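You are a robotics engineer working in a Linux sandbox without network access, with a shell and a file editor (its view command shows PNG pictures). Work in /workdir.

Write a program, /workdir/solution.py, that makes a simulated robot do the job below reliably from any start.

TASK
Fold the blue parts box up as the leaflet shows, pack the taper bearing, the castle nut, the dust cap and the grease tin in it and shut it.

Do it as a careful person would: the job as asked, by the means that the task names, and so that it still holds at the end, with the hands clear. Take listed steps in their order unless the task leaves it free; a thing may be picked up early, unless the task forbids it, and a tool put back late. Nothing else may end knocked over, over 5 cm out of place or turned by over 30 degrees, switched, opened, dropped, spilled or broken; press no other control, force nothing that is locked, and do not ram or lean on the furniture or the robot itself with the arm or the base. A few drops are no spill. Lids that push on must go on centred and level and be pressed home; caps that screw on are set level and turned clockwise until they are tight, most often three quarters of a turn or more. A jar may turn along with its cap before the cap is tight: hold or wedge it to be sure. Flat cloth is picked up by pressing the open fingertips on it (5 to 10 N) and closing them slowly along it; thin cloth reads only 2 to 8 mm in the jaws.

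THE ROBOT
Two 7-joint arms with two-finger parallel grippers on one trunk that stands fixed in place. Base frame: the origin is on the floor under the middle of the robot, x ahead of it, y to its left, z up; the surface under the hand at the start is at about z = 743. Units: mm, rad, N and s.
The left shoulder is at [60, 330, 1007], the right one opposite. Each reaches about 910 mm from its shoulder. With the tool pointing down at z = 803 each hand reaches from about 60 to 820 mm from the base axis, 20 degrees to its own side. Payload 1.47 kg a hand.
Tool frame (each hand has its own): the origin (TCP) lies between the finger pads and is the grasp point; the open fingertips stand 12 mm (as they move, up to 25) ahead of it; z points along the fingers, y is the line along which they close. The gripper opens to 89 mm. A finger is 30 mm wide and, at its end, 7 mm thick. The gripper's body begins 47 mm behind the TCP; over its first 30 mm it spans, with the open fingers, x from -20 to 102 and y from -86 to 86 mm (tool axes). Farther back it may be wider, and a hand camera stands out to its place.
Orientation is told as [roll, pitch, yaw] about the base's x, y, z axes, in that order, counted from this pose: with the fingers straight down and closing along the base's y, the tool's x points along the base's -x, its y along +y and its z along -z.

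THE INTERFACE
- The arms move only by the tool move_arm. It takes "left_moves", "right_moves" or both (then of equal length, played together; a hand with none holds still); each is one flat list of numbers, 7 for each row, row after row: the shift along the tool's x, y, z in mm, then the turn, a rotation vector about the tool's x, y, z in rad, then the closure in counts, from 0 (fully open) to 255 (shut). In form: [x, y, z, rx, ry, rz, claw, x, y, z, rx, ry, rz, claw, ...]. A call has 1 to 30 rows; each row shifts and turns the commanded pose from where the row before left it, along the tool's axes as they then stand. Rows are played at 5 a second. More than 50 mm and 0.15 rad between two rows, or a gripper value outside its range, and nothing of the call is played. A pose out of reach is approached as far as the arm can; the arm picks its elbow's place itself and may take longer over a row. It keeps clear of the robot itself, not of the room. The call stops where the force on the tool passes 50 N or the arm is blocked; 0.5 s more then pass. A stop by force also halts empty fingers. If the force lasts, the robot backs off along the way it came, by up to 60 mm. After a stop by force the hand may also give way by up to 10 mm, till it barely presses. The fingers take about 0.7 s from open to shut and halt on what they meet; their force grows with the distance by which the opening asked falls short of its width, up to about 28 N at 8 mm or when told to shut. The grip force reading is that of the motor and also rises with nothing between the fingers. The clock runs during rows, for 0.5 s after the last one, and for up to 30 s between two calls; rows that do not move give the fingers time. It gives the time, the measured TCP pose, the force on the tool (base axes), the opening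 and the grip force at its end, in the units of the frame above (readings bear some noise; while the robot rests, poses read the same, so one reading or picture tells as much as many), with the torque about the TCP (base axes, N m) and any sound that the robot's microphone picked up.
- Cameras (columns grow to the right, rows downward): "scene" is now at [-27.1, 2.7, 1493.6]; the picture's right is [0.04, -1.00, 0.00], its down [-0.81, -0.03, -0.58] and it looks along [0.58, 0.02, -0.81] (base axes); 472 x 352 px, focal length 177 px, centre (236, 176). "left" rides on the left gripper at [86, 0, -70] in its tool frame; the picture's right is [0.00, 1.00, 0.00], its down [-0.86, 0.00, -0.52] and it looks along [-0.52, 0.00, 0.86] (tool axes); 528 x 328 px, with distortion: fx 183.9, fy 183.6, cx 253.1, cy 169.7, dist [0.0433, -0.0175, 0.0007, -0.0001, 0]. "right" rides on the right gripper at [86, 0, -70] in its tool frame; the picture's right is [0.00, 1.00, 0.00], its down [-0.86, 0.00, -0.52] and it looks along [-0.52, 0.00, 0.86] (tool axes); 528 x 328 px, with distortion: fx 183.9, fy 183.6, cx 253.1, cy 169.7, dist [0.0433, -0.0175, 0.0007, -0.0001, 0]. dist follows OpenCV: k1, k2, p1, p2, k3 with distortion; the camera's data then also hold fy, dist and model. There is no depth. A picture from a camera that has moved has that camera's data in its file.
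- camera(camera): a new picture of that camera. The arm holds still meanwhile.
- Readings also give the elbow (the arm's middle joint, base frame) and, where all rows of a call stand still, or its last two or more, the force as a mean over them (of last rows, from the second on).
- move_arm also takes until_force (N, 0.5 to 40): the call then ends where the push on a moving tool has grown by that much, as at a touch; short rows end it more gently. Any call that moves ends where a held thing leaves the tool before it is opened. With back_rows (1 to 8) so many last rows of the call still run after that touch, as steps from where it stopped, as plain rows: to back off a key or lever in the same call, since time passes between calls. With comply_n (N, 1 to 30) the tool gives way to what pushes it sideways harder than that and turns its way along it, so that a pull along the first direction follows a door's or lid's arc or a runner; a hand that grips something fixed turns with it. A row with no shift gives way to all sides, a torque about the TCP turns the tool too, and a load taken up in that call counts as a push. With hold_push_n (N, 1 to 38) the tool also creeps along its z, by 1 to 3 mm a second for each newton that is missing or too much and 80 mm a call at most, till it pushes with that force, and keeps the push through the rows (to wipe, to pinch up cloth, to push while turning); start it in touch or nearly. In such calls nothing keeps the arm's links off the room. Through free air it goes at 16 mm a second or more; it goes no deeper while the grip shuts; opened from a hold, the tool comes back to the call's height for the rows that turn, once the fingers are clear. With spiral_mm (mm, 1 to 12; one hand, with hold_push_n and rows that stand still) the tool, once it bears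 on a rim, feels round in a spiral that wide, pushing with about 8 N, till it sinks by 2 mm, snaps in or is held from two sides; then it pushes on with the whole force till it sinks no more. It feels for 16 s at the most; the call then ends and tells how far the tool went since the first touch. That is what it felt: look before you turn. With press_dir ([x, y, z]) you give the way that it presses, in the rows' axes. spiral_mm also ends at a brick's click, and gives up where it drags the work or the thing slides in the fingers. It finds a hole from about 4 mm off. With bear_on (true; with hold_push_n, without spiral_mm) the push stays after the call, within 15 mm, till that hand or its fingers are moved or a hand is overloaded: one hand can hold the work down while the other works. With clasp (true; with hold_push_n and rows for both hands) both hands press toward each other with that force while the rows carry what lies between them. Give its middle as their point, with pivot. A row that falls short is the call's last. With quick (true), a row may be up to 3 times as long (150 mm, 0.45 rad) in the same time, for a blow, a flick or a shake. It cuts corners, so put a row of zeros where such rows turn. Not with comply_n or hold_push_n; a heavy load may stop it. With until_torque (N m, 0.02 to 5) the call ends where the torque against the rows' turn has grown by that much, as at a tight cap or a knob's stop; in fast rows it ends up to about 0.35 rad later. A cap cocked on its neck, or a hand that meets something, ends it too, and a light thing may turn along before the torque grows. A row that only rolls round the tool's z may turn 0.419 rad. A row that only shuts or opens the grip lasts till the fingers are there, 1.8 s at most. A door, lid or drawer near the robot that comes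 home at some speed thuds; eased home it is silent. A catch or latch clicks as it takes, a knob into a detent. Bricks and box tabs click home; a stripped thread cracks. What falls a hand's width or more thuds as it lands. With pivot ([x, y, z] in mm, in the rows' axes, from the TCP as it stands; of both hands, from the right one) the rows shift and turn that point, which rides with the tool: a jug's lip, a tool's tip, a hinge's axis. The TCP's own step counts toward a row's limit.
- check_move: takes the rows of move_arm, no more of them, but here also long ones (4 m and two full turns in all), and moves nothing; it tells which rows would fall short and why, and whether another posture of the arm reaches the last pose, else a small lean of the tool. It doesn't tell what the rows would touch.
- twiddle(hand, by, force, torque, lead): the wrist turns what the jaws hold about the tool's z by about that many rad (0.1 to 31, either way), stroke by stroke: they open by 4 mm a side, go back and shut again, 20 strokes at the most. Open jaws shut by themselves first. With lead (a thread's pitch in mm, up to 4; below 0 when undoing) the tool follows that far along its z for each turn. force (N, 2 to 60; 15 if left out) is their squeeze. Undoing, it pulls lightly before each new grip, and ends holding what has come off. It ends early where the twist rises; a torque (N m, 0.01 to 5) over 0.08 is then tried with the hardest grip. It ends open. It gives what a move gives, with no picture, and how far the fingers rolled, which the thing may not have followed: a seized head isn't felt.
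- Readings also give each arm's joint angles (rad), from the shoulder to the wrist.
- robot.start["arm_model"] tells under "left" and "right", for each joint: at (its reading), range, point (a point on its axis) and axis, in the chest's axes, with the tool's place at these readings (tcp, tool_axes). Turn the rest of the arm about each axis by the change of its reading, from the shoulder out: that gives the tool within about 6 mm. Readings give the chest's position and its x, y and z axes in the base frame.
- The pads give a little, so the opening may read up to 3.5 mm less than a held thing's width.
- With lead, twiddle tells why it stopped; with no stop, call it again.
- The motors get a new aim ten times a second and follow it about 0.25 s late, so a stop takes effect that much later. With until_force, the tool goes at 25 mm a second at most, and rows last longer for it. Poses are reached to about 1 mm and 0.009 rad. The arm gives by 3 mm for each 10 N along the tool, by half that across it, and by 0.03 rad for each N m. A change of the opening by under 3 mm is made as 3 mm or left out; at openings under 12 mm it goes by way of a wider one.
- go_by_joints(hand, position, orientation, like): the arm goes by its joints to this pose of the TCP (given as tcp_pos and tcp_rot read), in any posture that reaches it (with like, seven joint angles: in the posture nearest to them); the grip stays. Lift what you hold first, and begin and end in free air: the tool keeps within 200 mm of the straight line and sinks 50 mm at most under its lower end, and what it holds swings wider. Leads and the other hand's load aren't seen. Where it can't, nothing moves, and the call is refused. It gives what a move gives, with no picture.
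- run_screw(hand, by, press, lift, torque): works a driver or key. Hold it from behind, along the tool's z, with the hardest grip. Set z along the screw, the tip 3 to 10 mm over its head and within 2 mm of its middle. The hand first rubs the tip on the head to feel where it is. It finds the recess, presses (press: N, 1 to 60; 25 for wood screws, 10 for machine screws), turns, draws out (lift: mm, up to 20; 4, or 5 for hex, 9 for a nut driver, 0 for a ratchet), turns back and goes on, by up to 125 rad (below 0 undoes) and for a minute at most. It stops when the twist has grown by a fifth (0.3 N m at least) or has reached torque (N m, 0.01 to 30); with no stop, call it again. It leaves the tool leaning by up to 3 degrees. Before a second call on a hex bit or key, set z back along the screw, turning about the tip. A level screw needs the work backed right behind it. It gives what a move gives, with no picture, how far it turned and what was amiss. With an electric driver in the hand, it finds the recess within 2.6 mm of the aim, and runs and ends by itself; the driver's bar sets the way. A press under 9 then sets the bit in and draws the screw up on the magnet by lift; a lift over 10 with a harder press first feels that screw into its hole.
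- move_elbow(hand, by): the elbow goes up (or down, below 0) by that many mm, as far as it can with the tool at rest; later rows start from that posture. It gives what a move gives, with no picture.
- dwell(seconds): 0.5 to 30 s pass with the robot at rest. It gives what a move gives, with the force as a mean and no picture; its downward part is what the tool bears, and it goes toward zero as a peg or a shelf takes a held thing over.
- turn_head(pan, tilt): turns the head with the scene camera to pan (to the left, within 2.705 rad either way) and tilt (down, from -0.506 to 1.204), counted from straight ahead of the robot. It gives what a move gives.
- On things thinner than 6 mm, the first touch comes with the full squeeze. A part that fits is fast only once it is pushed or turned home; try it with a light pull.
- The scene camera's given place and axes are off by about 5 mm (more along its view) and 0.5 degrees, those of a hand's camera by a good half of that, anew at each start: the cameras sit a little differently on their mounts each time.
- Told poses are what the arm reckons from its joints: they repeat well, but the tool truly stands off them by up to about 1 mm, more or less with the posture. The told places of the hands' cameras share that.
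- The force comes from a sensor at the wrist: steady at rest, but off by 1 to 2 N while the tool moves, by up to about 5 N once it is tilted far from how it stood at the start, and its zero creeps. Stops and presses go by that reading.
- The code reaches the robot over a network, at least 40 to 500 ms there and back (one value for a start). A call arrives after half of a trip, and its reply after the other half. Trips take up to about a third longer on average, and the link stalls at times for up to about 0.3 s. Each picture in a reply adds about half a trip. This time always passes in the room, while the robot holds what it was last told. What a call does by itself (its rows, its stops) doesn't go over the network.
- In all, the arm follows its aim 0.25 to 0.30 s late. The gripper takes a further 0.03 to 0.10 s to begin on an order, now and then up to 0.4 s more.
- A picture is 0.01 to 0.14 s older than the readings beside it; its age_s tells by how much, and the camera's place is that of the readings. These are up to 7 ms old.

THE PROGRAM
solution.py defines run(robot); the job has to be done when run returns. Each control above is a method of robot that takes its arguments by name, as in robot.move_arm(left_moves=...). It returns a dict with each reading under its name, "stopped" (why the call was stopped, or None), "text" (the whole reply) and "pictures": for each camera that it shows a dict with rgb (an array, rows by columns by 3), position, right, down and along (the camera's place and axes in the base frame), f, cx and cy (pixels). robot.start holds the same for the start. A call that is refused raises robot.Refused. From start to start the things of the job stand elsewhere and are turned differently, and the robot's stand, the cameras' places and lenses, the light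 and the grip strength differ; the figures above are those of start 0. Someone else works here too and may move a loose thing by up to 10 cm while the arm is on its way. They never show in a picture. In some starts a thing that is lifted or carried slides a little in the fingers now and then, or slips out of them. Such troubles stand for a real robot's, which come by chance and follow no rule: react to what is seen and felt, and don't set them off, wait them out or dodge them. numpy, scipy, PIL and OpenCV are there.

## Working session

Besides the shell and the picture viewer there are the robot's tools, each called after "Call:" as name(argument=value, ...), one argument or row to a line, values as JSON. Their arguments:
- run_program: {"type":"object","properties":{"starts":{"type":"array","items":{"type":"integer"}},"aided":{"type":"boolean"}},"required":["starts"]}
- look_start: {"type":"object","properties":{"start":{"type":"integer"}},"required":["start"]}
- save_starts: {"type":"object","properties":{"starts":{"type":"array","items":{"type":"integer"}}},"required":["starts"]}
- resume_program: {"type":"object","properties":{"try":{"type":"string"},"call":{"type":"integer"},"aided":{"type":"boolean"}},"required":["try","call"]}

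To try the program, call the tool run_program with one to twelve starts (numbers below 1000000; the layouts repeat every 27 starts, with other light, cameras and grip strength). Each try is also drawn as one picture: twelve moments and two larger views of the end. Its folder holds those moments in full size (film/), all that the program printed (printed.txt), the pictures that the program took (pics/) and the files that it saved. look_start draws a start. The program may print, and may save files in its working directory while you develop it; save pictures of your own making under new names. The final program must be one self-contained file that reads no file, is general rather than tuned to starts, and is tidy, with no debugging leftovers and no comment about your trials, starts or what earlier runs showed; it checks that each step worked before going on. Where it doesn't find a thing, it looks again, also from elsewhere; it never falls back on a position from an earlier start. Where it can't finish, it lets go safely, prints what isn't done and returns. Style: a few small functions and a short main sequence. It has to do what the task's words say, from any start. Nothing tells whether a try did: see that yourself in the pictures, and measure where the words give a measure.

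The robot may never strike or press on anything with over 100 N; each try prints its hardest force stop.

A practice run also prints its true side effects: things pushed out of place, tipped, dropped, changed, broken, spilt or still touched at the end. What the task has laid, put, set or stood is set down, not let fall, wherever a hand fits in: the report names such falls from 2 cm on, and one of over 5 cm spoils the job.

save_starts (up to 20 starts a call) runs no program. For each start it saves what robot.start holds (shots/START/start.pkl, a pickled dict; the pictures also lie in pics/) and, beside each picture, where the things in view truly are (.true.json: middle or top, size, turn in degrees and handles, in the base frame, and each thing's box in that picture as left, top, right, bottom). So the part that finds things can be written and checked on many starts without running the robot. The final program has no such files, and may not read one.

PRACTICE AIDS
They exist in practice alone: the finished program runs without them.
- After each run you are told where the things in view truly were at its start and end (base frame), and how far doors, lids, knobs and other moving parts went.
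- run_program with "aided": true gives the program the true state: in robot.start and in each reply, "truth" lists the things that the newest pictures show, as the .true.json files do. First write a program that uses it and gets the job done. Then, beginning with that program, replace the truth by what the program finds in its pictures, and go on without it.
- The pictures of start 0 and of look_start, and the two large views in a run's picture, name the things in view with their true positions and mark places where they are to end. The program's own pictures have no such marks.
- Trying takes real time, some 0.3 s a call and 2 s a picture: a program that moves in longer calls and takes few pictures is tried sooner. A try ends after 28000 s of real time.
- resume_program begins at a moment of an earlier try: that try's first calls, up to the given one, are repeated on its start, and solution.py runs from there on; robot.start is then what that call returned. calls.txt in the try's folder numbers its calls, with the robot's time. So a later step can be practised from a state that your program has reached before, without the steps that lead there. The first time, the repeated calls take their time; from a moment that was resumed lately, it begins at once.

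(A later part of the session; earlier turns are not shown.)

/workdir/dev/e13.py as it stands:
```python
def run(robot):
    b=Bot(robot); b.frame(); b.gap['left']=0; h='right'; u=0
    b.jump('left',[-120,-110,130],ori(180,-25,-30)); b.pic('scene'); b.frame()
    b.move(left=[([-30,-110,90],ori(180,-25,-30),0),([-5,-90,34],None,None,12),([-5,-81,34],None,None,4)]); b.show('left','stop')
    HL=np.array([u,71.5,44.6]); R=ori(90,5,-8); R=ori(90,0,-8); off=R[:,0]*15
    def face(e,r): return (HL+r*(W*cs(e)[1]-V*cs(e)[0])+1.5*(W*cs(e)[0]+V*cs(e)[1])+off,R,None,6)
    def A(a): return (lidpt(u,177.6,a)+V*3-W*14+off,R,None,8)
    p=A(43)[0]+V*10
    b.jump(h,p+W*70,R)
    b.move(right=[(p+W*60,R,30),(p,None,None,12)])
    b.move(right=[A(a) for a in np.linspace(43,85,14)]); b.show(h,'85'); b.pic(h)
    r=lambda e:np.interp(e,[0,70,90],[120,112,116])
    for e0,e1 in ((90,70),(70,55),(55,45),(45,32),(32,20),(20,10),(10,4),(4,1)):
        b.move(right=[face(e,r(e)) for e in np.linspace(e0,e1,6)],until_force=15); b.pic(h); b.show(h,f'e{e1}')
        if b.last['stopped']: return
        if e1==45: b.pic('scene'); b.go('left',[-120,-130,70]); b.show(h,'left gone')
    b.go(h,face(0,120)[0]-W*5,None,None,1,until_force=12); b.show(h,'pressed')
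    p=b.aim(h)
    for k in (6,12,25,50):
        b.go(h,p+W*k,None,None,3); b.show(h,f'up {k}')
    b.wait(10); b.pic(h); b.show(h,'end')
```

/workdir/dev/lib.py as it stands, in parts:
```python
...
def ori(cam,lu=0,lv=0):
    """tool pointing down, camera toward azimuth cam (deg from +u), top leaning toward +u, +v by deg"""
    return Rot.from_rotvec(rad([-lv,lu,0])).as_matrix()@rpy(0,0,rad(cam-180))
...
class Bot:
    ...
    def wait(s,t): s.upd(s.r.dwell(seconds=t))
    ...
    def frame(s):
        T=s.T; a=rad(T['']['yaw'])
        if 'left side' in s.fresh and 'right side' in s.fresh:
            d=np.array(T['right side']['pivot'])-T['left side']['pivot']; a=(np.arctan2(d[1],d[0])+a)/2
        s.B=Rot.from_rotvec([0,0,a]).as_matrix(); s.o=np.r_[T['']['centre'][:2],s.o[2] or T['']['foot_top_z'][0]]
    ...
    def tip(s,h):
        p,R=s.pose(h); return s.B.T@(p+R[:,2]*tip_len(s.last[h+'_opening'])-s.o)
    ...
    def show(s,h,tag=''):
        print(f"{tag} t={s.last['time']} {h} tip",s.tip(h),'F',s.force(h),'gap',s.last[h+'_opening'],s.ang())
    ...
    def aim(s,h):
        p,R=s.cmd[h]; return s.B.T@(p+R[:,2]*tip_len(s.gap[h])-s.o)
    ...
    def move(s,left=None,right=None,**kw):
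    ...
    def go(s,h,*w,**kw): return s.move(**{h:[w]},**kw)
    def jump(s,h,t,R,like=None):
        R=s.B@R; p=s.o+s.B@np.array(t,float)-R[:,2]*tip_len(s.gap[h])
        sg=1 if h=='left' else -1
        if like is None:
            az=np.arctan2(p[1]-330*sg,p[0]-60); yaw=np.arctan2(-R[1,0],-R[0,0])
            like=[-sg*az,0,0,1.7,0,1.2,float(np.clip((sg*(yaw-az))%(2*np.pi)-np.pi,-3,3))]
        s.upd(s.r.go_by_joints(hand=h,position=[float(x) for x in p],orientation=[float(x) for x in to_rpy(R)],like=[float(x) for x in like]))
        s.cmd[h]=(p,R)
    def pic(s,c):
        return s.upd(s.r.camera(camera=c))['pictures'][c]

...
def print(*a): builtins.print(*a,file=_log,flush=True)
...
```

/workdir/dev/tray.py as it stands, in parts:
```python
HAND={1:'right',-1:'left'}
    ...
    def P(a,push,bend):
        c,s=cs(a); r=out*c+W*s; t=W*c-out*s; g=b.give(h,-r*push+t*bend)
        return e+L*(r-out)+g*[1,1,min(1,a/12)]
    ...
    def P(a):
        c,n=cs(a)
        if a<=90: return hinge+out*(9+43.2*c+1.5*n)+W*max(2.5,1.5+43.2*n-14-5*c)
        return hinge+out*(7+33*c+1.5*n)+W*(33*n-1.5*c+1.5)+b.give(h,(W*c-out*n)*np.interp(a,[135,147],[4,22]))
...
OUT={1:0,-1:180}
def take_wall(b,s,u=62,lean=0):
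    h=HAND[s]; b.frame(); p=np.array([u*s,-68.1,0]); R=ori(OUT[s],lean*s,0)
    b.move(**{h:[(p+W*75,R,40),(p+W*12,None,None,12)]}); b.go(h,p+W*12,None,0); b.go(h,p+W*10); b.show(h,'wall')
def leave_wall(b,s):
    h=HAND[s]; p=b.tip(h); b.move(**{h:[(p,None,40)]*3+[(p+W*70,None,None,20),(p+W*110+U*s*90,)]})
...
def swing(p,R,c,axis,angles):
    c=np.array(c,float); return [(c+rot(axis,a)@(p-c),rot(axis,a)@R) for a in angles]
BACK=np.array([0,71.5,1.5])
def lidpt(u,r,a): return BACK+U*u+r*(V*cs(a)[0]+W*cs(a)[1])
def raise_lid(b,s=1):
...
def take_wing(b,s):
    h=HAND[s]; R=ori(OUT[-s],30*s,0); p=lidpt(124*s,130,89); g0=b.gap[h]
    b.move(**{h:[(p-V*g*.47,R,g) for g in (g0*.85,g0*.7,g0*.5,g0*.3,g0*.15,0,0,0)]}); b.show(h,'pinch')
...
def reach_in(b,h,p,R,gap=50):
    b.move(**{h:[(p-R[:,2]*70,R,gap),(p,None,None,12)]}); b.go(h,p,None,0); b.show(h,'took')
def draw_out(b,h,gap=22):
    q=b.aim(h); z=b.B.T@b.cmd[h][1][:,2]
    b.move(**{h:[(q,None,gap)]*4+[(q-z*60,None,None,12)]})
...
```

Call:
resume_program(
  try="030_start6",
  call=237,
  aided=true,
)

```text
start 6: the program crashed; ended at 506 s after 1 calls; force stops 0; side effects: none; picture: runs/033_start6/film.png
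truly, at the start (base frame, mm): blue parts box middle [552.0, 0.0, 750.0], turned -93.0 degrees; taper bearing middle [421.0, 198.0, 757.0], turned -180.0 degrees; blue parts box inside top [554.0, 0.0, 752.0], turned -93.0 degrees; castle nut middle [563.0, 228.0, 758.0], turned -102.0 degrees; dust cap middle [440.0, -204.0, 758.0], turned 78.0 degrees; grease tin middle [543.0, -240.0, 758.0], turned 5.0 degrees; blue parts box left front ear middle [463.0, 133.0, 750.0], turned to -0.0 degrees (shut 90.0, open 0.0); blue parts box left side middle [558.0, 128.0, 750.0], turned to 0.0 degrees (shut 90.0, open 0.0); blue parts box wall top middle [434.0, 6.0, 750.0], turned to -0.0 degrees (shut 90.0, open 0.0); blue parts box inner wall middle [409.0, 8.0, 750.0], turned to 0.0 degrees (shut 90.0, open 0.0); blue parts box front wall middle [459.0, 5.0, 750.0], turned to -0.0 degrees (shut 90.0, open 0.0); blue parts box left back ear middle [651.0, 124.0, 750.0], turned to 0.0 degrees (shut 90.0, open 0.0); blue parts box right front ear middle [450.0, -123.0, 750.0], turned to -0.0 degrees (shut 90.0, open 0.0); blue parts box right side middle [545.0, -128.0, 750.0], turned to 0.0 degrees (shut 90.0, open 0.0); blue parts box back wall middle [645.0, -4.0, 750.0], turned to -0.0 degrees (shut 90.0, open 0.0); blue parts box left lid wing middle [742.0, 109.0, 750.0], turned to 0.0 degrees (shut 90.0, open 0.0)
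truly, at the end (base frame, mm): blue parts box middle [432.0, 34.0, 750.0], turned -98.0 degrees; taper bearing middle [421.0, 198.0, 757.0], turned -180.0 degrees; blue parts box inside top [433.0, 34.0, 752.0], turned -98.0 degrees; castle nut middle [412.0, 81.0, 761.0], turned -97.0 degrees; dust cap middle [401.0, -8.0, 761.0], turned 78.0 degrees; grease tin middle [454.0, -15.0, 761.0], turned 5.0 degrees; blue parts box right side middle [418.0, -71.0, 772.0], turned to 90.4 degrees (shut 90.0, open 0.0); blue parts box left side middle [446.0, 140.0, 772.0], turned to 89.3 degrees (shut 90.0, open 0.0); blue parts box left front ear middle [375.0, 122.0, 772.0], turned to 89.5 degrees (shut 90.0, open 0.0); blue parts box left lid wing middle [586.0, 113.0, 839.0], turned to 101.9 degrees (shut 90.0, open 0.0); blue parts box right lid wing middle [559.0, -84.0, 839.0], turned to 96.6 degrees (shut 90.0, open 0.0); blue parts box left back ear middle [512.0, 107.0, 772.0], turned to 85.3 degrees (shut 90.0, open 0.0); blue parts box right back ear middle [490.0, -56.0, 771.0], turned to 86.5 degrees (shut 90.0, open 0.0); blue parts box wall top middle [364.0, 43.0, 793.0], turned to 88.2 degrees (shut 90.0, open 0.0); blue parts box inner wall middle [368.0, 43.0, 772.0], turned to 90.8 degrees (shut 90.0, open 0.0); blue parts box front wall middle [361.0, 44.0, 772.0], turned to 89.3 degrees (shut 90.0, open 0.0)
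truly, parts that move: blue parts box left front ear turns from 90 (shut) to 0 (open) degrees: -0 at the start, -0 to 89.5 on the way, 89.5 at the end; blue parts box left side turns from 90 (shut) to 0 (open) degrees: 0 at the start, 0 to 89.3 on the way, 89.3 at the end; blue parts box wall top turns from 90 (shut) to 0 (open) degrees: -0 at the start, -0 to 88.2 on the way, 88.2 at the end; blue parts box inner wall turns from 90 (shut) to 0 (open) degrees: 0 at the start, 0 to 90.8 on the way, 90.8 at the end; blue parts box front wall turns from 90 (shut) to 0 (open) degrees: -0 at the start, -0 to 89.3 on the way, 89.3 at the end; blue parts box left back ear turns from 90 (shut) to 0 (open) degrees: 0 at the start, 0 to 88.8 on the way, 85.3 at the end; blue parts box right front ear turns from 90 (shut) to 0 (open) degrees: -0 at the start, -0 to 89.5 on the way, 89.5 at the end; blue parts box right side turns from 90 (shut) to 0 (open) degrees: 0 at the start, 0 to 90.4 on the way, 90.4 at the end
Traceback (most recent call last):
  File "solution.py", line 234, in run
    b.jump('left',[-120,-110,130],ori(180,-25,-30)); b.pic('scene'); b.frame()
    ~~~~~~^^^^^^^^^^^^^^^^^^^^^^^^^^^^^^^^^^^^^^^^^
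  File "solution.py", line 111, in jump
    s.upd(s.r.go_by_joints(hand=h,position=[float(x) for x in p],orientation=[float(x) for x in to_rpy(R)],like=[float(x) for x in like]))
          ~~~~~~~~~~~~~~~~^^^^^^^^^^^^^^^^^^^^^^^^^^^^^^^^^^^^^^^^^^^^^^^^^^^^^^^^^^^^^^^^^^^^^^^^^^^^^^^^^^^^^^^^^^^^^^^^^^^^^^^^^^^^^^^
Refused: it found no way there; nothing moved
```

```bash
cd /workdir; dev/LL; dev/M 6 1; tail -1 runs/033*/calls.txt
```

```text
runs/033_start6
237 505.3 s move_armTraceback (most recent call last):
    fh = fp.fileno()
         ^^^^^^^^^
AttributeError: '_idat' object has no attribute 'fileno'

During handling of the above exception, another exception occurred:

Traceback (most recent call last):
  File "/workdir/dev/M", line 14, in <module>
    M.save('/workdir/dev/m.png')
    ~~~~~~^^^^^^^^^^^^^^^^^^^^^^
ValueError: cannot write empty image
```

View /workdir/dev/m.png

```bash
cd /workdir; sed -i "/b.jump('left'/d; /b.move(left=/d; /if e1==45/d" dev/e13.py; cat dev/lib.py dev/tray.py dev/e13.py > solution.py
```

```text
(no output)
```

Call:
resume_program(
  try="030_start6",
  call=237,
  aided=true,
)

```text
start 6: the program ran to its end; ended at 527 s after 14 calls; force stops 0; side effects: kit box flap is still touched; picture: runs/034_start6/film.png
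truly, at the start (base frame, mm): blue parts box middle [552.0, 0.0, 750.0], turned -93.0 degrees; taper bearing middle [421.0, 198.0, 757.0], turned -180.0 degrees; blue parts box inside top [554.0, 0.0, 752.0], turned -93.0 degrees; castle nut middle [563.0, 228.0, 758.0], turned -102.0 degrees; dust cap middle [440.0, -204.0, 758.0], turned 78.0 degrees; grease tin middle [543.0, -240.0, 758.0], turned 5.0 degrees; blue parts box left front ear middle [463.0, 133.0, 750.0], turned to -0.0 degrees (shut 90.0, open 0.0); blue parts box left side middle [558.0, 128.0, 750.0], turned to 0.0 degrees (shut 90.0, open 0.0); blue parts box wall top middle [434.0, 6.0, 750.0], turned to -0.0 degrees (shut 90.0, open 0.0); blue parts box inner wall middle [409.0, 8.0, 750.0], turned to 0.0 degrees (shut 90.0, open 0.0); blue parts box front wall middle [459.0, 5.0, 750.0], turned to -0.0 degrees (shut 90.0, open 0.0); blue parts box left back ear middle [651.0, 124.0, 750.0], turned to 0.0 degrees (shut 90.0, open 0.0); blue parts box right front ear middle [450.0, -123.0, 750.0], turned to -0.0 degrees (shut 90.0, open 0.0); blue parts box right side middle [545.0, -128.0, 750.0], turned to 0.0 degrees (shut 90.0, open 0.0); blue parts box back wall middle [645.0, -4.0, 750.0], turned to -0.0 degrees (shut 90.0, open 0.0); blue parts box left lid wing middle [742.0, 109.0, 750.0], turned to 0.0 degrees (shut 90.0, open 0.0)
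truly, at the end (base frame, mm): blue parts box middle [338.0, 50.0, 750.0], turned -98.0 degrees; taper bearing middle [421.0, 198.0, 757.0], turned -180.0 degrees; blue parts box inside top [339.0, 49.0, 752.0], turned -98.0 degrees; castle nut middle [320.0, 96.0, 761.0], turned -98.0 degrees; dust cap middle [309.0, 7.0, 761.0], turned 77.0 degrees; grease tin middle [362.0, 0.0, 761.0], turned 4.0 degrees; blue parts box lid middle [400.0, 41.0, 859.0], turned to 7.4 degrees (shut 90.0, open 0.0); blue parts box lid flap middle [375.0, 44.0, 920.0], turned to 100.2 degrees (shut 90.0, open 0.0); blue parts box right lid wing middle [370.0, -56.0, 860.0], turned to 96.5 degrees (shut 90.0, open 0.0); blue parts box left lid wing middle [398.0, 141.0, 860.0], turned to 101.9 degrees (shut 90.0, open 0.0); blue parts box back wall middle [408.0, 40.0, 772.0], turned to 90.0 degrees (shut 90.0, open 0.0); blue parts box right back ear middle [394.0, -41.0, 771.0], turned to 89.5 degrees (shut 90.0, open 0.0); blue parts box left back ear middle [417.0, 122.0, 772.0], turned to 89.5 degrees (shut 90.0, open 0.0); blue parts box right side middle [323.0, -56.0, 772.0], turned to 90.4 degrees (shut 90.0, open 0.0); blue parts box wall top middle [270.0, 59.0, 793.0], turned to 88.2 degrees (shut 90.0, open 0.0); blue parts box left side middle [352.0, 155.0, 772.0], turned to 89.3 degrees (shut 90.0, open 0.0)
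truly, parts that move: blue parts box left front ear turns from 90 (shut) to 0 (open) degrees: -0 at the start, -0 to 89.5 on the way, 89.5 at the end; blue parts box left side turns from 90 (shut) to 0 (open) degrees: 0 at the start, 0 to 89.3 on the way, 89.3 at the end; blue parts box wall top turns from 90 (shut) to 0 (open) degrees: -0 at the start, -0 to 88.2 on the way, 88.2 at the end; blue parts box inner wall turns from 90 (shut) to 0 (open) degrees: 0 at the start, 0 to 90.8 on the way, 90.8 at the end; blue parts box front wall turns from 90 (shut) to 0 (open) degrees: -0 at the start, -0 to 89.3 on the way, 89.3 at the end; blue parts box left back ear turns from 90 (shut) to 0 (open) degrees: 0 at the start, 0 to 89.9 on the way, 89.5 at the end; blue parts box right front ear turns from 90 (shut) to 0 (open) degrees: -0 at the start, -0 to -0 on the way, -0 at the end; blue parts box right side turns from 90 (shut) to 0 (open) degrees: 0 at the start, 0 to 90.4 on the way, 90.4 at the end
```

```bash
cd /workdir; dev/LL; dev/M 6 1; tail -1 runs/034*/calls.txt
```

```text
runs/034_start6
85 t=515.8 right tip [ -0.  104.7 165.8] F [1.  0.7 0.7] gap 30.0 BW=80.4 LBE=88.8 lid=5.2 LF=100.3 RBE=89.0 RLW=96.6 box [-0.6 -3.1  1. ] -98 0
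e70 t=519.2 right tip [ -0.3  49.2 152.5] F [0.8 0.9 1.3] gap 30.0 BW=90.0 LBE=89.6 lid=7.5 LF=100.3 RBE=89.6 RLW=96.5 box [ -0.6 -25.3   1. ] -98 0
e55 t=521.3 right tip [ -0.2  22.4 140.8] F [1.1 0.6 1.3] gap 30.0 BW=90.5 LBE=89.9 lid=7.7 LF=100.3 RBE=89.9 RLW=96.5 box [ -3.  -51.9   1. ] -98 0
e45 t=523.2 right tip [  0.7   6.3 128.7] F [0.9 0.9 0.5] gap 30.0 BW=89.9 LBE=89.5 LLW=101.9 lid=7.1 LF=100.3 RBE=89.5 RLW=96.5 box [ -2.1 -73.    1. ] -98 0
e32 t=525.3 right tip [ -0.1 -12.3 110. ] F [1.1 0.8 1. ] gap 30.0 BW=89.8 LBE=89.5 LLW=101.9 lid=6.9 LF=100.3 RBE=89.5 RLW=96.5 box [ -2.3 -94.2   1. ] -98 0
e20 t=527.0 right tip [ -0.5 -13.3 108.9] F [0.4 0.6 0.8] gap 30.0 BW=90.0 LBE=89.5 LLW=101.9 lid=7.4 LF=100.2 RBE=89.5 RLW=96.5 box [ -3.1 -95.3   1. ] -98 0
251 527.0 s camera
```

View /workdir/dev/m.png

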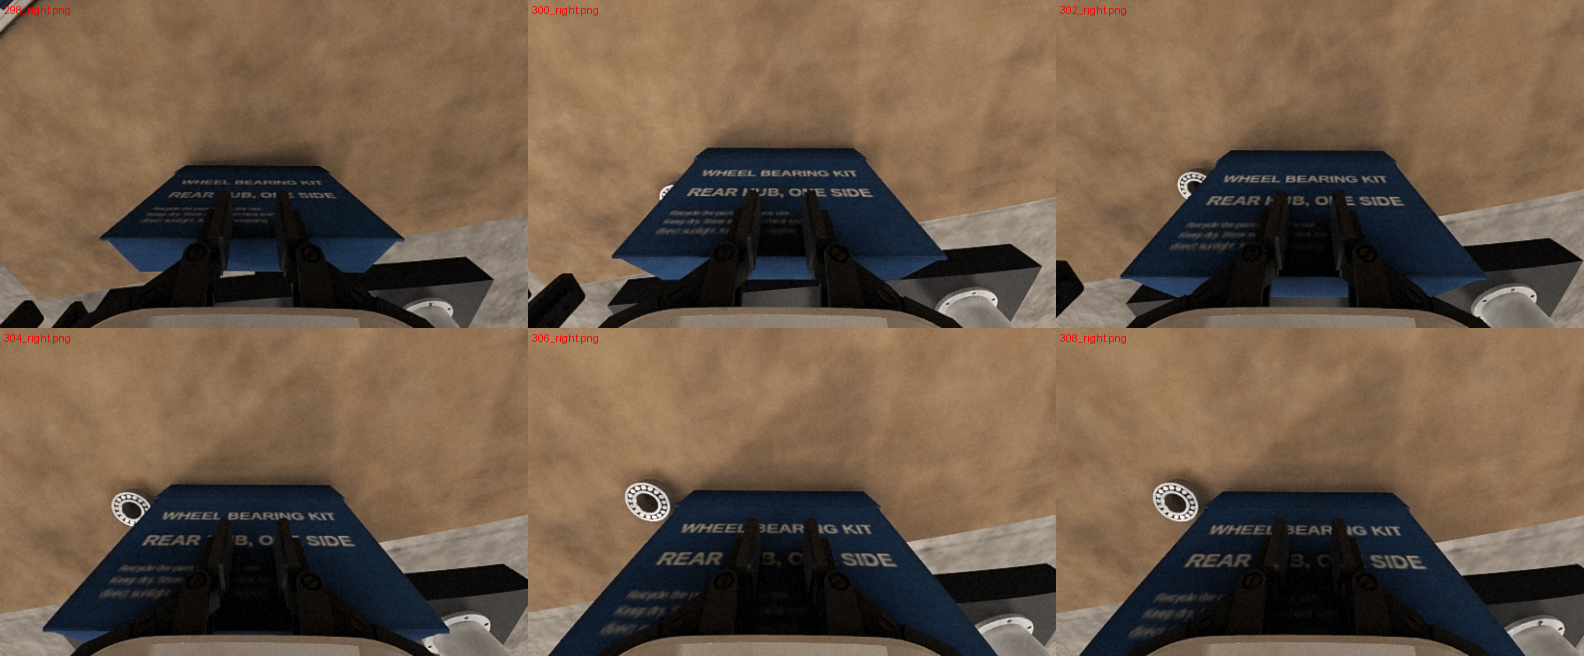

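```bash
cd /workdir; python3 - <<'EOF'
s=open('dev/e13.py').read()
s=s.replace("    HL=np","""    for lu,lv in((-30,-20),(-40,-15),(-40,-5)):
        try: b.jump('left',[-40,-100,110],ori(180,lu,lv)); break
        except robot.Refused as e: print(lu,lv,e)
    b.move(left=[([-5,-92,34],None,None,12),([-5,-81,34],None,None,4)]); b.show('left','stop')
    HL=np""")
s=s.replace("        if b.last['stopped']: return\n","        if b.last['stopped']: return\n        if e1==45: b.go('left',[-120,-110,90])\n")
open('dev/e13.py','w').write(s)
EOF
cat dev/lib.py dev/tray.py dev/e13.py > solution.py
```

```text
(no output)
```

Call:
resume_program(
  try="030_start6",
  call=237,
  aided=true,
)

```text
start 6: the program ran to its end; ended at 560 s after 30 calls; force stops 0; side effects: kit box lid is still touched; picture: runs/035_start6/film.png
truly, at the start (base frame, mm): blue parts box middle [552.0, 0.0, 750.0], turned -93.0 degrees; taper bearing middle [421.0, 198.0, 757.0], turned -180.0 degrees; blue parts box inside top [554.0, 0.0, 752.0], turned -93.0 degrees; castle nut middle [563.0, 228.0, 758.0], turned -102.0 degrees; dust cap middle [440.0, -204.0, 758.0], turned 78.0 degrees; grease tin middle [543.0, -240.0, 758.0], turned 5.0 degrees; blue parts box left front ear middle [463.0, 133.0, 750.0], turned to -0.0 degrees (shut 90.0, open 0.0); blue parts box left side middle [558.0, 128.0, 750.0], turned to 0.0 degrees (shut 90.0, open 0.0); blue parts box wall top middle [434.0, 6.0, 750.0], turned to -0.0 degrees (shut 90.0, open 0.0); blue parts box inner wall middle [409.0, 8.0, 750.0], turned to 0.0 degrees (shut 90.0, open 0.0); blue parts box front wall middle [459.0, 5.0, 750.0], turned to -0.0 degrees (shut 90.0, open 0.0); blue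 parts box left back ear middle [651.0, 124.0, 750.0], turned to 0.0 degrees (shut 90.0, open 0.0); blue parts box right front ear middle [450.0, -123.0, 750.0], turned to -0.0 degrees (shut 90.0, open 0.0); blue parts box right side middle [545.0, -128.0, 750.0], turned to 0.0 degrees (shut 90.0, open 0.0); blue parts box back wall middle [645.0, -4.0, 750.0], turned to -0.0 degrees (shut 90.0, open 0.0); blue parts box left lid wing middle [742.0, 109.0, 750.0], turned to 0.0 degrees (shut 90.0, open 0.0)
truly, at the end (base frame, mm): blue parts box middle [428.0, 34.0, 750.0], turned -98.0 degrees; taper bearing middle [421.0, 198.0, 757.0], turned -180.0 degrees; blue parts box inside top [429.0, 34.0, 752.0], turned -98.0 degrees; castle nut middle [407.0, 81.0, 761.0], turned -97.0 degrees; dust cap middle [396.0, -8.0, 761.0], turned 77.0 degrees; grease tin middle [450.0, -15.0, 761.0], turned 5.0 degrees; blue parts box lid flap middle [376.0, 41.0, 823.0], turned to 99.8 degrees (shut 90.0, open 0.0); blue parts box lid middle [441.0, 32.0, 816.0], turned to 74.9 degrees (shut 90.0, open 0.0); blue parts box wall top middle [360.0, 43.0, 793.0], turned to 88.2 degrees (shut 90.0, open 0.0); blue parts box inner wall middle [363.0, 43.0, 772.0], turned to 90.8 degrees (shut 90.0, open 0.0); blue parts box front wall middle [356.0, 44.0, 772.0], turned to 89.3 degrees (shut 90.0, open 0.0); blue parts box left front ear middle [370.0, 122.0, 772.0], turned to 89.5 degrees (shut 90.0, open 0.0); blue parts box left lid wing middle [446.0, 131.0, 803.0], turned to 101.9 degrees (shut 90.0, open 0.0); blue parts box right lid wing middle [419.0, -66.0, 802.0], turned to 96.5 degrees (shut 90.0, open 0.0); blue parts box back wall middle [501.0, 24.0, 772.0], turned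 to 84.6 degrees (shut 90.0, open 0.0); blue parts box left side middle [442.0, 140.0, 772.0], turned to 89.3 degrees (shut 90.0, open 0.0)
truly, parts that move: blue parts box left front ear turns from 90 (shut) to 0 (open) degrees: -0 at the start, -0 to 89.5 on the way, 89.5 at the end; blue parts box left side turns from 90 (shut) to 0 (open) degrees: 0 at the start, 0 to 89.3 on the way, 89.3 at the end; blue parts box wall top turns from 90 (shut) to 0 (open) degrees: -0 at the start, -0 to 88.2 on the way, 88.2 at the end; blue parts box inner wall turns from 90 (shut) to 0 (open) degrees: 0 at the start, 0 to 90.8 on the way, 90.8 at the end; blue parts box front wall turns from 90 (shut) to 0 (open) degrees: -0 at the start, -0 to 89.4 on the way, 89.3 at the end; blue parts box left back ear turns from 90 (shut) to 0 (open) degrees: 0 at the start, 0 to 85.3 on the way, 85.2 at the end; blue parts box right front ear turns from 90 (shut) to 0 (open) degrees: -0 at the start, -0 to -0 on the way, -0 at the end; blue parts box right side turns from 90 (shut) to 0 (open) degrees: 0 at the start, 0 to 90.4 on the way, 90.4 at the end
```

```bash
cd /workdir; dev/LL; dev/M 6 1; tail -1 runs/035*/calls.txt
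```

```text
runs/035_start6
stop t=510.3 left tip [ -3.7 -80.6  34. ] F [1.1 1.9 0.2] gap 0.0 BW=42.8 LBE=85.2 RBE=86.4 RLW=96.6 box [-0.4  3.   1. ] -98 0
85 t=522.2 right tip [ -0.6 104.7 166.4] F [1.1 0.9 1. ] gap 30.0 BW=82.1 lid=5.3 LF=100.3 RLW=96.6 box [-0.4  3.   1. ] -98 0
e70 t=525.6 right tip [ -0.7  49.7 152.8] F [1.5 1.6 1.5] gap 30.0 LLW=101.9 lid=20.3 LF=100.3 RLW=96.5 box [-0.4  3.   1. ] -98 0
e55 t=527.6 right tip [ -0.2  22.5 140.5] F [1.  1.8 0.7] gap 30.0 BW=90.6 LLW=101.9 lid=35.2 LF=100.3 RLW=96.5 box [-0.4  3.   2. ] -98 1
e45 t=529.5 right tip [  0.1   6.7 128.6] F [1.2 1.7 0.9] gap 30.0 BW=90.6 LLW=101.9 lid=45.4 LF=100.2 RLW=96.5 box [-0.4  3.   2. ] -98 0
e32 t=533.7 right tip [ -0.1 -12.6 109.9] F [1.2 0.6 1.6] gap 30.0 BW=90.6 LLW=101.9 lid=57.0 LF=100.1 RLW=96.5 box [ 0.4 -3.   1. ] -98 0
e20 t=535.6 right tip [ -0.3 -23.4  88.8] F [1.  1.  1.6] gap 30.0 BW=90.6 LLW=101.9 lid=68.7 LF=100.0 RLW=96.5 box [ 0.5 -4.   1. ] -98 0
e10 t=537.5 right tip [ -0.3 -30.1  68.9] F [1.1 0.9 1.7] gap 30.0 BW=90.6 LLW=101.9 lid=79.3 LF=99.9 RLW=96.5 box [ 0.5 -4.   1. ] -98 0
e4 t=539.3 right tip [ -0.6 -32.8  56.4] F [ 1.1 -0.1  1.3] gap 30.0 BW=90.6 LLW=101.9 lid=85.6 LF=99.9 RLW=96.5 box [ 0.5 -4.   1. ] -98 0
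e1 t=541.2 right tip [ -0.4 -33.1  51. ] F [0.8 0.  2. ] gap 30.0 BW=90.5 LLW=101.9 lid=88.3 LF=99.9 RLW=96.5 box [ 0.5 -4.   1. ] -98 0
pressed t=543.5 right tip [ -0.5 -32.9  43.8] F [1.  0.2 1.7] gap 30.0 BW=90.5 LLW=101.9 lid=91.9 LF=99.8 RLW=96.5 box [ 0.5 -4.   1. ] -98 0
up 6 t=544.5 right tip [ -0.4 -33.2  49. ] F [1.2 0.1 1.1] gap 30.0 BW=90.4 LLW=101.9 lid=89.5 LF=99.8 RLW=96.5 box [ 0.5 -4.   1. ] -98 0
up 12 t=545.5 right tip [ -0.  -33.2  55.3] F [1.1 0.2 1.2] gap 30.0 BW=90.4 LLW=101.9 lid=86.3 LF=99.8 RLW=96.5 box [ 0.5 -4.   1. ] -98 0
up 25 t=547.1 right tip [ -0.1 -33.2  68.4] F [1.1 0.3 0.9] gap 30.0 BW=88.3 LLW=101.9 lid=82.1 LF=99.8 RLW=96.5 box [ 0.5 -4.   1. ] -98 0
up 50 t=549.5 right tip [ -0.2 -33.4  93.4] F [ 1.  -0.1  0.8] gap 30.0 BW=84.7 LLW=101.9 lid=74.8 LF=99.8 RLW=96.5 box [ 0.5 -4.   1. ] -98 0
end t=560.0 right tip [ -0.1 -33.3  93.4] F [ 0.8 -0.1  1.2] gap 30.0 BW=84.6 LLW=101.9 lid=74.9 LF=99.8 RLW=96.5 box [ 0.5 -4.   1. ] -98 0
267 560.1 s camera
```

View /workdir/dev/m.png

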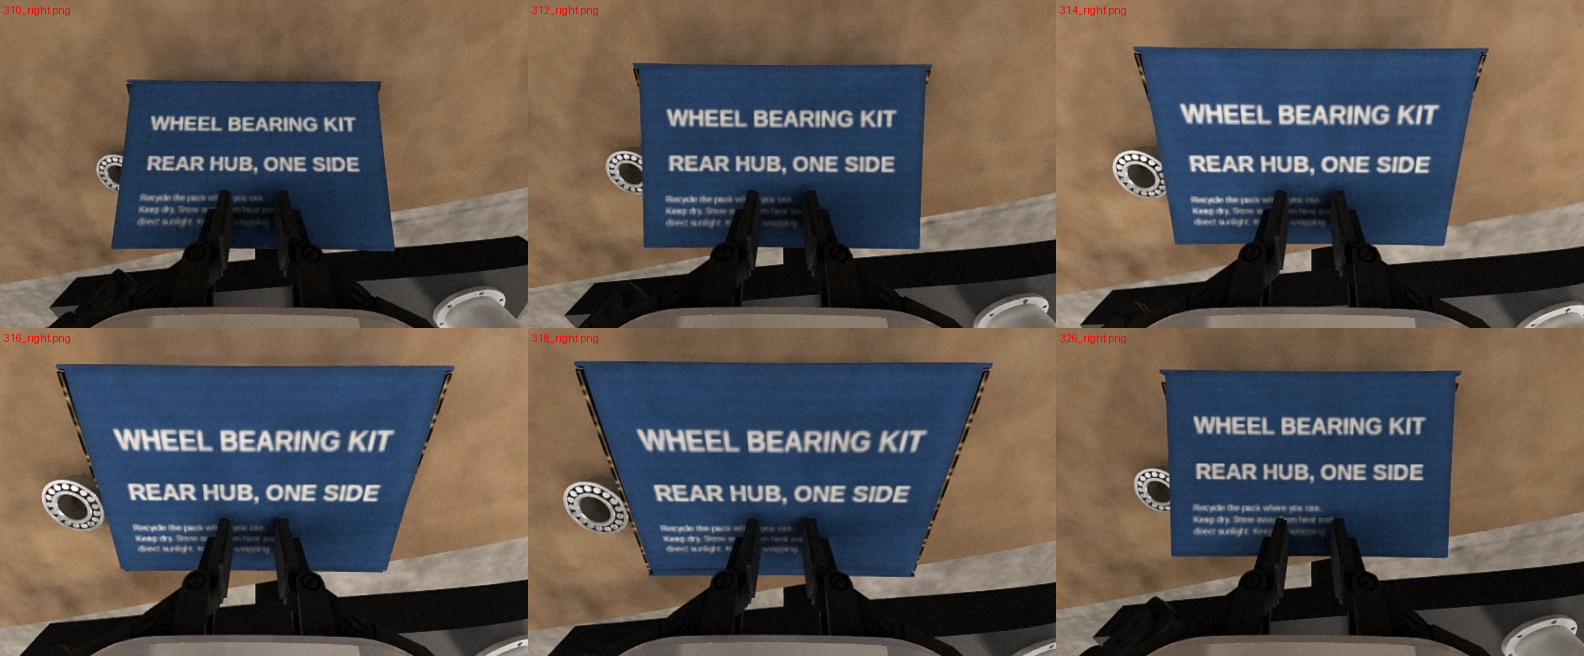

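```bash
cd /workdir; grep -E " 543\.[0-9] s" runs/035_start6/calls.txt; cat > dev/e14.py <<'EOF'
def run(robot):
    b=Bot(robot); b.frame(); h='right'
    b.go(h,b.aim(h)-W*12,None,None,1,until_force=12); b.show(h,'pressed')
    p=b.tip(h)
    for k in (3,6,9): b.go(h,p-W*k,None,None,1); b.show(h,f'more {k}')
    b.go(h,[p[0],p[1],45],None,None,1)
    for t in (1,5,30,30,30,30): b.wait(t); b.show(h,'wait'); print(b.last['right_ft_force'])
    p=b.aim(h)
    for k in (3,6,12,25,50,70,100):
        b.go(h,p+W*k,None,None,3); b.wait(1); b.show(h,f'up {k}')
    b.wait(10); b.pic(h); b.show(h,'end')
EOF
cat dev/lib.py dev/tray.py dev/e14.py > solution.py
```

```text
261 543.5 s move_arm
```

Call:
resume_program(
  try="035_start6",
  call=261,
  aided=true,
)

```text
start 6: the program ran to its end; ended at 715 s after 27 calls; force stops 0; side effects: none; picture: runs/036_start6/film.png
truly, at the start (base frame, mm): blue parts box middle [552.0, 0.0, 750.0], turned -93.0 degrees; taper bearing middle [421.0, 198.0, 757.0], turned -180.0 degrees; blue parts box inside top [554.0, 0.0, 752.0], turned -93.0 degrees; castle nut middle [563.0, 228.0, 758.0], turned -102.0 degrees; dust cap middle [440.0, -204.0, 758.0], turned 78.0 degrees; grease tin middle [543.0, -240.0, 758.0], turned 5.0 degrees; blue parts box left front ear middle [463.0, 133.0, 750.0], turned to -0.0 degrees (shut 90.0, open 0.0); blue parts box left side middle [558.0, 128.0, 750.0], turned to 0.0 degrees (shut 90.0, open 0.0); blue parts box wall top middle [434.0, 6.0, 750.0], turned to -0.0 degrees (shut 90.0, open 0.0); blue parts box inner wall middle [409.0, 8.0, 750.0], turned to 0.0 degrees (shut 90.0, open 0.0); blue parts box front wall middle [459.0, 5.0, 750.0], turned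 to -0.0 degrees (shut 90.0, open 0.0); blue parts box left back ear middle [651.0, 124.0, 750.0], turned to 0.0 degrees (shut 90.0, open 0.0); blue parts box right front ear middle [450.0, -123.0, 750.0], turned to -0.0 degrees (shut 90.0, open 0.0); blue parts box right side middle [545.0, -128.0, 750.0], turned to 0.0 degrees (shut 90.0, open 0.0); blue parts box back wall middle [645.0, -4.0, 750.0], turned to -0.0 degrees (shut 90.0, open 0.0); blue parts box left lid wing middle [742.0, 109.0, 750.0], turned to 0.0 degrees (shut 90.0, open 0.0)
truly, at the end (base frame, mm): blue parts box middle [428.0, 34.0, 750.0], turned -98.0 degrees; taper bearing middle [421.0, 198.0, 757.0], turned -180.0 degrees; blue parts box inside top [429.0, 34.0, 752.0], turned -98.0 degrees; castle nut middle [407.0, 81.0, 761.0], turned -97.0 degrees; dust cap middle [396.0, -8.0, 761.0], turned 77.0 degrees; grease tin middle [450.0, -15.0, 761.0], turned 5.0 degrees; blue parts box lid flap middle [472.0, 28.0, 903.0], turned to 99.8 degrees (shut 90.0, open 0.0); blue parts box left front ear middle [371.0, 122.0, 772.0], turned to 89.5 degrees (shut 90.0, open 0.0); blue parts box wall top middle [360.0, 43.0, 793.0], turned to 88.2 degrees (shut 90.0, open 0.0); blue parts box lid middle [506.0, 24.0, 848.0], turned to 55.4 degrees (shut 90.0, open 0.0); blue parts box left side middle [442.0, 140.0, 772.0], turned to 89.4 degrees (shut 90.0, open 0.0); blue parts box inner wall middle [364.0, 43.0, 772.0], turned to 90.9 degrees (shut 90.0, open 0.0); blue parts box front wall middle [357.0, 44.0, 772.0], turned to 89.3 degrees (shut 90.0, open 0.0); blue parts box right side middle [414.0, -71.0, 772.0], turned to 90.4 degrees (shut 90.0, open 0.0); blue parts box back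 wall middle [512.0, 23.0, 767.0], turned to 51.4 degrees (shut 90.0, open 0.0); blue parts box right back ear middle [486.0, -56.0, 771.0], turned to 87.1 degrees (shut 90.0, open 0.0)
truly, parts that move: blue parts box left front ear turns from 90 (shut) to 0 (open) degrees: -0 at the start, -0 to 89.5 on the way, 89.5 at the end; blue parts box left side turns from 90 (shut) to 0 (open) degrees: 0 at the start, 0 to 89.5 on the way, 89.4 at the end; blue parts box wall top turns from 90 (shut) to 0 (open) degrees: -0 at the start, -0 to 88.2 on the way, 88.2 at the end; blue parts box inner wall turns from 90 (shut) to 0 (open) degrees: 0 at the start, 0 to 90.9 on the way, 90.9 at the end; blue parts box front wall turns from 90 (shut) to 0 (open) degrees: -0 at the start, -0 to 89.4 on the way, 89.3 at the end; blue parts box left back ear turns from 90 (shut) to 0 (open) degrees: 0 at the start, 0 to 90 on the way, 90 at the end; blue parts box right front ear turns from 90 (shut) to 0 (open) degrees: -0 at the start, -0 to -0 on the way, -0 at the end; blue parts box right side turns from 90 (shut) to 0 (open) degrees: 0 at the start, 0 to 90.4 on the way, 90.4 at the end
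```

```bash
cd /workdir; dev/LL
```

```text
runs/036_start6
pressed t=545.7 right tip [ -0.9 -28.8  42.4] F [ 2.1 -0.2  2.8] gap 30.0 BW=90.4 lid=92.7 LF=99.8 RLW=96.5 box [0. 0. 1.] -98 0
more 3 t=547.1 right tip [ -0.9 -28.7  42.2] F [ 3.2 -0.8  6.7] gap 30.3 BW=90.4 lid=92.7 LF=99.8 RLW=96.5 box [0. 0. 1.] -98 0
more 6 t=548.3 right tip [ -1.1 -28.6  42.1] F [ 4.  -2.  11.9] gap 30.9 BW=90.3 lid=92.8 LF=99.8 RLW=96.5 box [0. 0. 1.] -98 0
more 9 t=550.1 right tip [ -2.9 -28.2  41.3] F [ 4.  -2.  15.7] gap 30.9 BW=90.1 lid=93.1 LF=99.9 RLW=96.5 box [0. 0. 1.] -98 0
wait t=554.6 right tip [ -0.7 -30.1  44.9] F [1.3 0.2 1.5] gap 29.7 BW=90.2 lid=91.7 LF=99.8 RLW=96.5 box [0. 0. 1.] -98 0
[0.0, -1.3, 1.5]
wait t=560.1 right tip [ -0.7 -30.1  44.9] F [ 1.2 -0.   1.5] gap 29.7 BW=90.2 lid=91.7 LF=99.8 RLW=96.5 box [0. 0. 1.] -98 0
[-0.2, -1.2, 1.5]
wait t=590.7 right tip [ -0.7 -30.1  44.9] F [1.  0.  1.6] gap 29.7 BW=90.2 lid=91.7 LF=99.8 RLW=96.5 box [0. 0. 1.] -98 0
[-0.1, -1.0, 1.6]
wait t=621.2 right tip [ -0.7 -30.1  44.9] F [1.1 0.1 1.6] gap 29.7 BW=90.2 lid=91.7 LF=99.8 RLW=96.5 box [0. 0. 1.] -98 0
[-0.1, -1.1, 1.6]
wait t=651.8 right tip [ -0.7 -30.1  44.9] F [1.2 0.2 1.2] gap 29.7 BW=90.2 lid=91.7 LF=99.8 RLW=96.5 box [0. 0. 1.] -98 0
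[0.0, -1.2, 1.2]
wait t=682.4 right tip [ -0.7 -30.1  44.9] F [1.1 0.1 1.4] gap 29.7 BW=90.2 lid=91.7 LF=99.8 RLW=96.5 box [0. 0. 1.] -98 0
[-0.1, -1.1, 1.4]
up 3 t=684.7 right tip [ -0.7 -30.2  48.4] F [0.9 0.3 1.3] gap 29.7 BW=90.0 lid=90.2 LF=99.8 RLW=96.5 box [0. 0. 1.] -98 0
up 6 t=687.0 right tip [ -0.3 -29.   50.9] F [1.1 0.3 1.4] gap 29.7 BW=88.8 lid=90.2 LF=99.8 RLW=96.5 box [0. 0. 1.] -98 0
up 12 t=689.6 right tip [ -1.3 -29.1  56.7] F [1.  0.2 1.2] gap 29.7 BW=88.5 lid=87.6 LF=99.8 RLW=96.5 box [0. 0. 1.] -98 0
up 25 t=692.7 right tip [ -0.9 -29.1  70.2] F [0.9 0.  1.3] gap 29.7 BW=86.1 lid=83.6 LF=99.8 RLW=96.5 box [0. 0. 1.] -98 0
up 50 t=696.7 right tip [ -1.4 -28.8  94.6] F [ 1.  -0.2  1.1] gap 29.7 BW=84.5 lid=74.4 LF=99.8 RLW=96.5 box [0. 0. 1.] -98 0
up 70 t=700.2 right tip [ -0.8 -28.7 114.7] F [ 1.1 -0.5  1.3] gap 29.7 BW=82.6 lid=66.9 LF=99.8 RLW=96.5 box [0. 0. 1.] -98 0
up 100 t=704.4 right tip [ -0.5 -28.9 144.6] F [ 1.1 -0.1  0.6] gap 29.7 BW=51.4 lid=55.4 LF=99.8 RLW=96.5 box [0. 0. 1.] -98 0
end t=714.9 right tip [ -0.5 -28.9 144.6] F [ 1.  -0.2  0.8] gap 29.7 BW=51.4 lid=55.4 LF=99.8 RLW=96.5 box [0. 0. 1.] -98 0
```

```bash
cd /workdir; cat > dev/lid.py <<'EOF'
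def top(b,s,w=166):
    h=HAND[s]; R=ori(OUT[s],20*s,0); p=np.array([55.*s,73,w])
    b.jump(h,p-R[:,2]*110,R); b.move(**{h:[(p-R[:,2]*75,R,50),(p,None,None,12)]}); b.go(h,p,None,0); b.show(h,'top')
def wing(b,s,v=73):
    h=HAND[s]; R=ori(OUT[-s],30*s,0); p=np.array([124.*s,v,131]); c=[102.6*s,v,0]
    b.move(**{h:swing(p,R,c,-s*W,np.linspace(0,105,16))}); b.wait(3); b.show(h,'turned')
    b.move(**{h:swing(p,R,c,-s*W,np.linspace(105,60,7))}); draw_out(b,h); b.show(h,'out')
    R=ori(OUT[-s],45*s,0); gap=30; vc=v+4.5-gap/2; P=lambda u,v:np.array([u*s,v,128])
    b.move(**{h:[(P(165,vc)+W*25,R,gap),(P(140,vc),),(P(80,vc),None,None,4)]}); b.show(h,'c0')
    b.move(**{h:[(P(80,v+1.5-g/2),None,g) for g in (26,22,18,14,14)]}); b.wait(5); b.show(h,'held')
    b.move(**{h:[(P(80,v+3-g/2),None,g) for g in (22,32,42,52,52)]+[(P(135,v-23)+W*20,None,None,10)]}); b.pic(h); b.show(h,'free')
    b.go(h,P(170,v-23)+W*90)
def flaps(b):
    take_wing(b,1); leave_wall(b,-1); b.go('left',[-160,-30,260]); top(b,-1); wing(b,1); top(b,1)
    draw_out(b,'left',30); b.go('left',[-170,60,250]); b.jump('left',[-170,60,210],ori(0,-30,0)); reach_in(b,'left',np.array([-124.,73,131]),ori(0,-30,0)); wing(b,-1)
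    b.jump('left',[-130,-68,150],ori(180,-15,0)); b.pic('left'); take_wall(b,-1,70,15)
    h='right'; p=b.aim(h); b.move(right=[(p-V*g/2,None,g) for g in (4,8,14,14)]); p=lidpt(45,188,89); R=ori(0,0,1)
    b.move(right=[(p-V*6,R,None,6)]+[(p-V*g/2,R,g) for g in (8,0,0,0)]); b.show(h,'tuck')
    def T(a,t):
        q,S=swing(p,R,lidpt(0,176.1,89),U,[t])[0]
        return swing(q,S,BACK,U,[a-89])[0]
    b.move(right=[T(89-39*k,90*k) for k in np.linspace(0,1,20)]); b.wait(3); b.show(h,'tuck')
    b.move(right=[T(50,90-38*k) for k in np.linspace(0,1,7)]); draw_out(b,h); b.pic(h); b.pic('scene'); b.show(h,'free')
EOF
cat > dev/e15.py <<'EOF'
def pack(b,h,name,uv):
    t=b.T[name]; p=b.B.T@(np.array(t['centre'])-b.o); p[2]=4; R=ori(90); d=t['size'][0]
    b.move(**{h:[(p+W*110,R,d+26),(p+W*30,),(p,None,None,10)]}); b.go(h,p,None,d-8); b.show(h,'picked '+name)
    q=np.array([*uv,7.]); b.move(**{h:[(p+W*90,),(q+W*90,),(q+W*10,None,None,15)]})
    b.go(h,q-W*5,None,None,2,until_force=3); b.show(h,'set'); q=b.aim(h)+W*1
    b.move(**{h:[(q,None,d+8)]*3+[(q+W*100,None,None,20),(q+W*150+U*np.sign(uv[0])*150,)]})
def run(robot):
    b=Bot(robot); b.frame(); b.gap['left']=0
    raise_lid(b); flaps(b); leave_wall(b,-1); b.pic('scene'); b.frame()
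    for s,h in HAND.items(): b.jump(h,[220*s,-60,200],ori(90))
    b.pic('scene')
    pack(b,'right','grease tin',(45,28)); pack(b,'right','dust cap',(45,-26))
    pack(b,'left','castle nut',(-45,-26)); pack(b,'left','taper bearing',(-45,24))
    b.pic('scene'); b.show('left')
EOF
cat dev/lib.py dev/tray.py dev/lid.py dev/e15.py > solution.py
```

```text
(no output)
```

Call:
resume_program(
  try="025_start6",
  call=148,
  aided=true,
)

```text
start 6: the program ran to its end; ended at 487 s after 79 calls; force stops 0; side effects: none; picture: runs/037_start6/film.png
truly, at the start (base frame, mm): blue parts box middle [552.0, 0.0, 750.0], turned -93.0 degrees; taper bearing middle [421.0, 198.0, 757.0], turned -180.0 degrees; blue parts box inside top [554.0, 0.0, 752.0], turned -93.0 degrees; castle nut middle [563.0, 228.0, 758.0], turned -102.0 degrees; dust cap middle [440.0, -204.0, 758.0], turned 78.0 degrees; grease tin middle [543.0, -240.0, 758.0], turned 5.0 degrees; blue parts box left front ear middle [463.0, 133.0, 750.0], turned to -0.0 degrees (shut 90.0, open 0.0); blue parts box left side middle [558.0, 128.0, 750.0], turned to 0.0 degrees (shut 90.0, open 0.0); blue parts box wall top middle [434.0, 6.0, 750.0], turned to -0.0 degrees (shut 90.0, open 0.0); blue parts box inner wall middle [409.0, 8.0, 750.0], turned to 0.0 degrees (shut 90.0, open 0.0); blue parts box front wall middle [459.0, 5.0, 750.0], turned to -0.0 degrees (shut 90.0, open 0.0); blue parts box left back ear middle [651.0, 124.0, 750.0], turned to 0.0 degrees (shut 90.0, open 0.0); blue parts box right front ear middle [450.0, -123.0, 750.0], turned to -0.0 degrees (shut 90.0, open 0.0); blue parts box right side middle [545.0, -128.0, 750.0], turned to 0.0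 degrees (shut 90.0, open 0.0); blue parts box back wall middle [645.0, -4.0, 750.0], turned to -0.0 degrees (shut 90.0, open 0.0); blue parts box left lid wing middle [742.0, 109.0, 750.0], turned to 0.0 degrees (shut 90.0, open 0.0)
truly, at the end (base frame, mm): blue parts box middle [536.0, 0.0, 750.0], turned -96.0 degrees; taper bearing middle [565.0, 42.0, 760.0], turned -179.0 degrees; blue parts box inside top [538.0, 0.0, 752.0], turned -96.0 degrees; castle nut middle [515.0, 46.0, 761.0], turned -96.0 degrees; dust cap middle [505.0, -43.0, 761.0], turned 77.0 degrees; grease tin middle [560.0, -48.0, 761.0], turned 5.0 degrees; blue parts box left lid wing middle [688.0, 85.0, 839.0], turned to 94.2 degrees (shut 90.0, open 0.0); blue parts box left side middle [547.0, 106.0, 772.0], turned to 89.2 degrees (shut 90.0, open 0.0); blue parts box right side middle [525.0, -106.0, 772.0], turned to 90.4 degrees (shut 90.0, open 0.0); blue parts box left back ear middle [615.0, 74.0, 772.0], turned to 85.2 degrees (shut 90.0, open 0.0); blue parts box right lid wing middle [667.0, -116.0, 839.0], turned to 93.8 degrees (shut 90.0, open 0.0); blue parts box right back ear middle [597.0, -89.0, 771.0], turned to 86.5 degrees (shut 90.0, open 0.0); blue parts box wall top middle [468.0, 7.0, 793.0], turned to 88.6 degrees (shut 90.0, open 0.0); blue parts box inner wall middle [472.0, 7.0, 772.0], turned to 90.4 degrees (shut 90.0, open 0.0); blue parts box front wall middle [465.0, 7.0, 772.0], turned to 89.3 degrees (shut 90.0, open 0.0); blue parts box lid middle [687.0, -16.0, 825.0], turned to 0.5 degrees (shut 90.0, open 0.0)
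truly, parts that move: blue parts box left front ear turns from 90 (shut) to 0 (open) degrees: -0 at the start, -75.7 to 143.2 on the way, 89.5 at the end; blue parts box left side turns from 90 (shut) to 0 (open) degrees: 0 at the start, 0 to 159.8 on the way, 89.2 at the end; blue parts box wall top turns from 90 (shut) to 0 (open) degrees: -0 at the start, -0 to 98.6 on the way, 88.6 at the end; blue parts box inner wall turns from 90 (shut) to 0 (open) degrees: 0 at the start, 0 to 109.2 on the way, 90.4 at the end; blue parts box front wall turns from 90 (shut) to 0 (open) degrees: -0 at the start, -0 to 90.7 on the way, 89.3 at the end; blue parts box left back ear turns from 90 (shut) to 0 (open) degrees: 0 at the start, -75.7 to 138.1 on the way, 85.2 at the end; blue parts box right front ear turns from 90 (shut) to 0 (open) degrees: -0 at the start, -75.4 to 145.5 on the way, 89.6 at the end; blue parts box right side turns from 90 (shut) to 0 (open) degrees: 0 at the start, 0 to 159.7 on the way, 90.4 at the end
```

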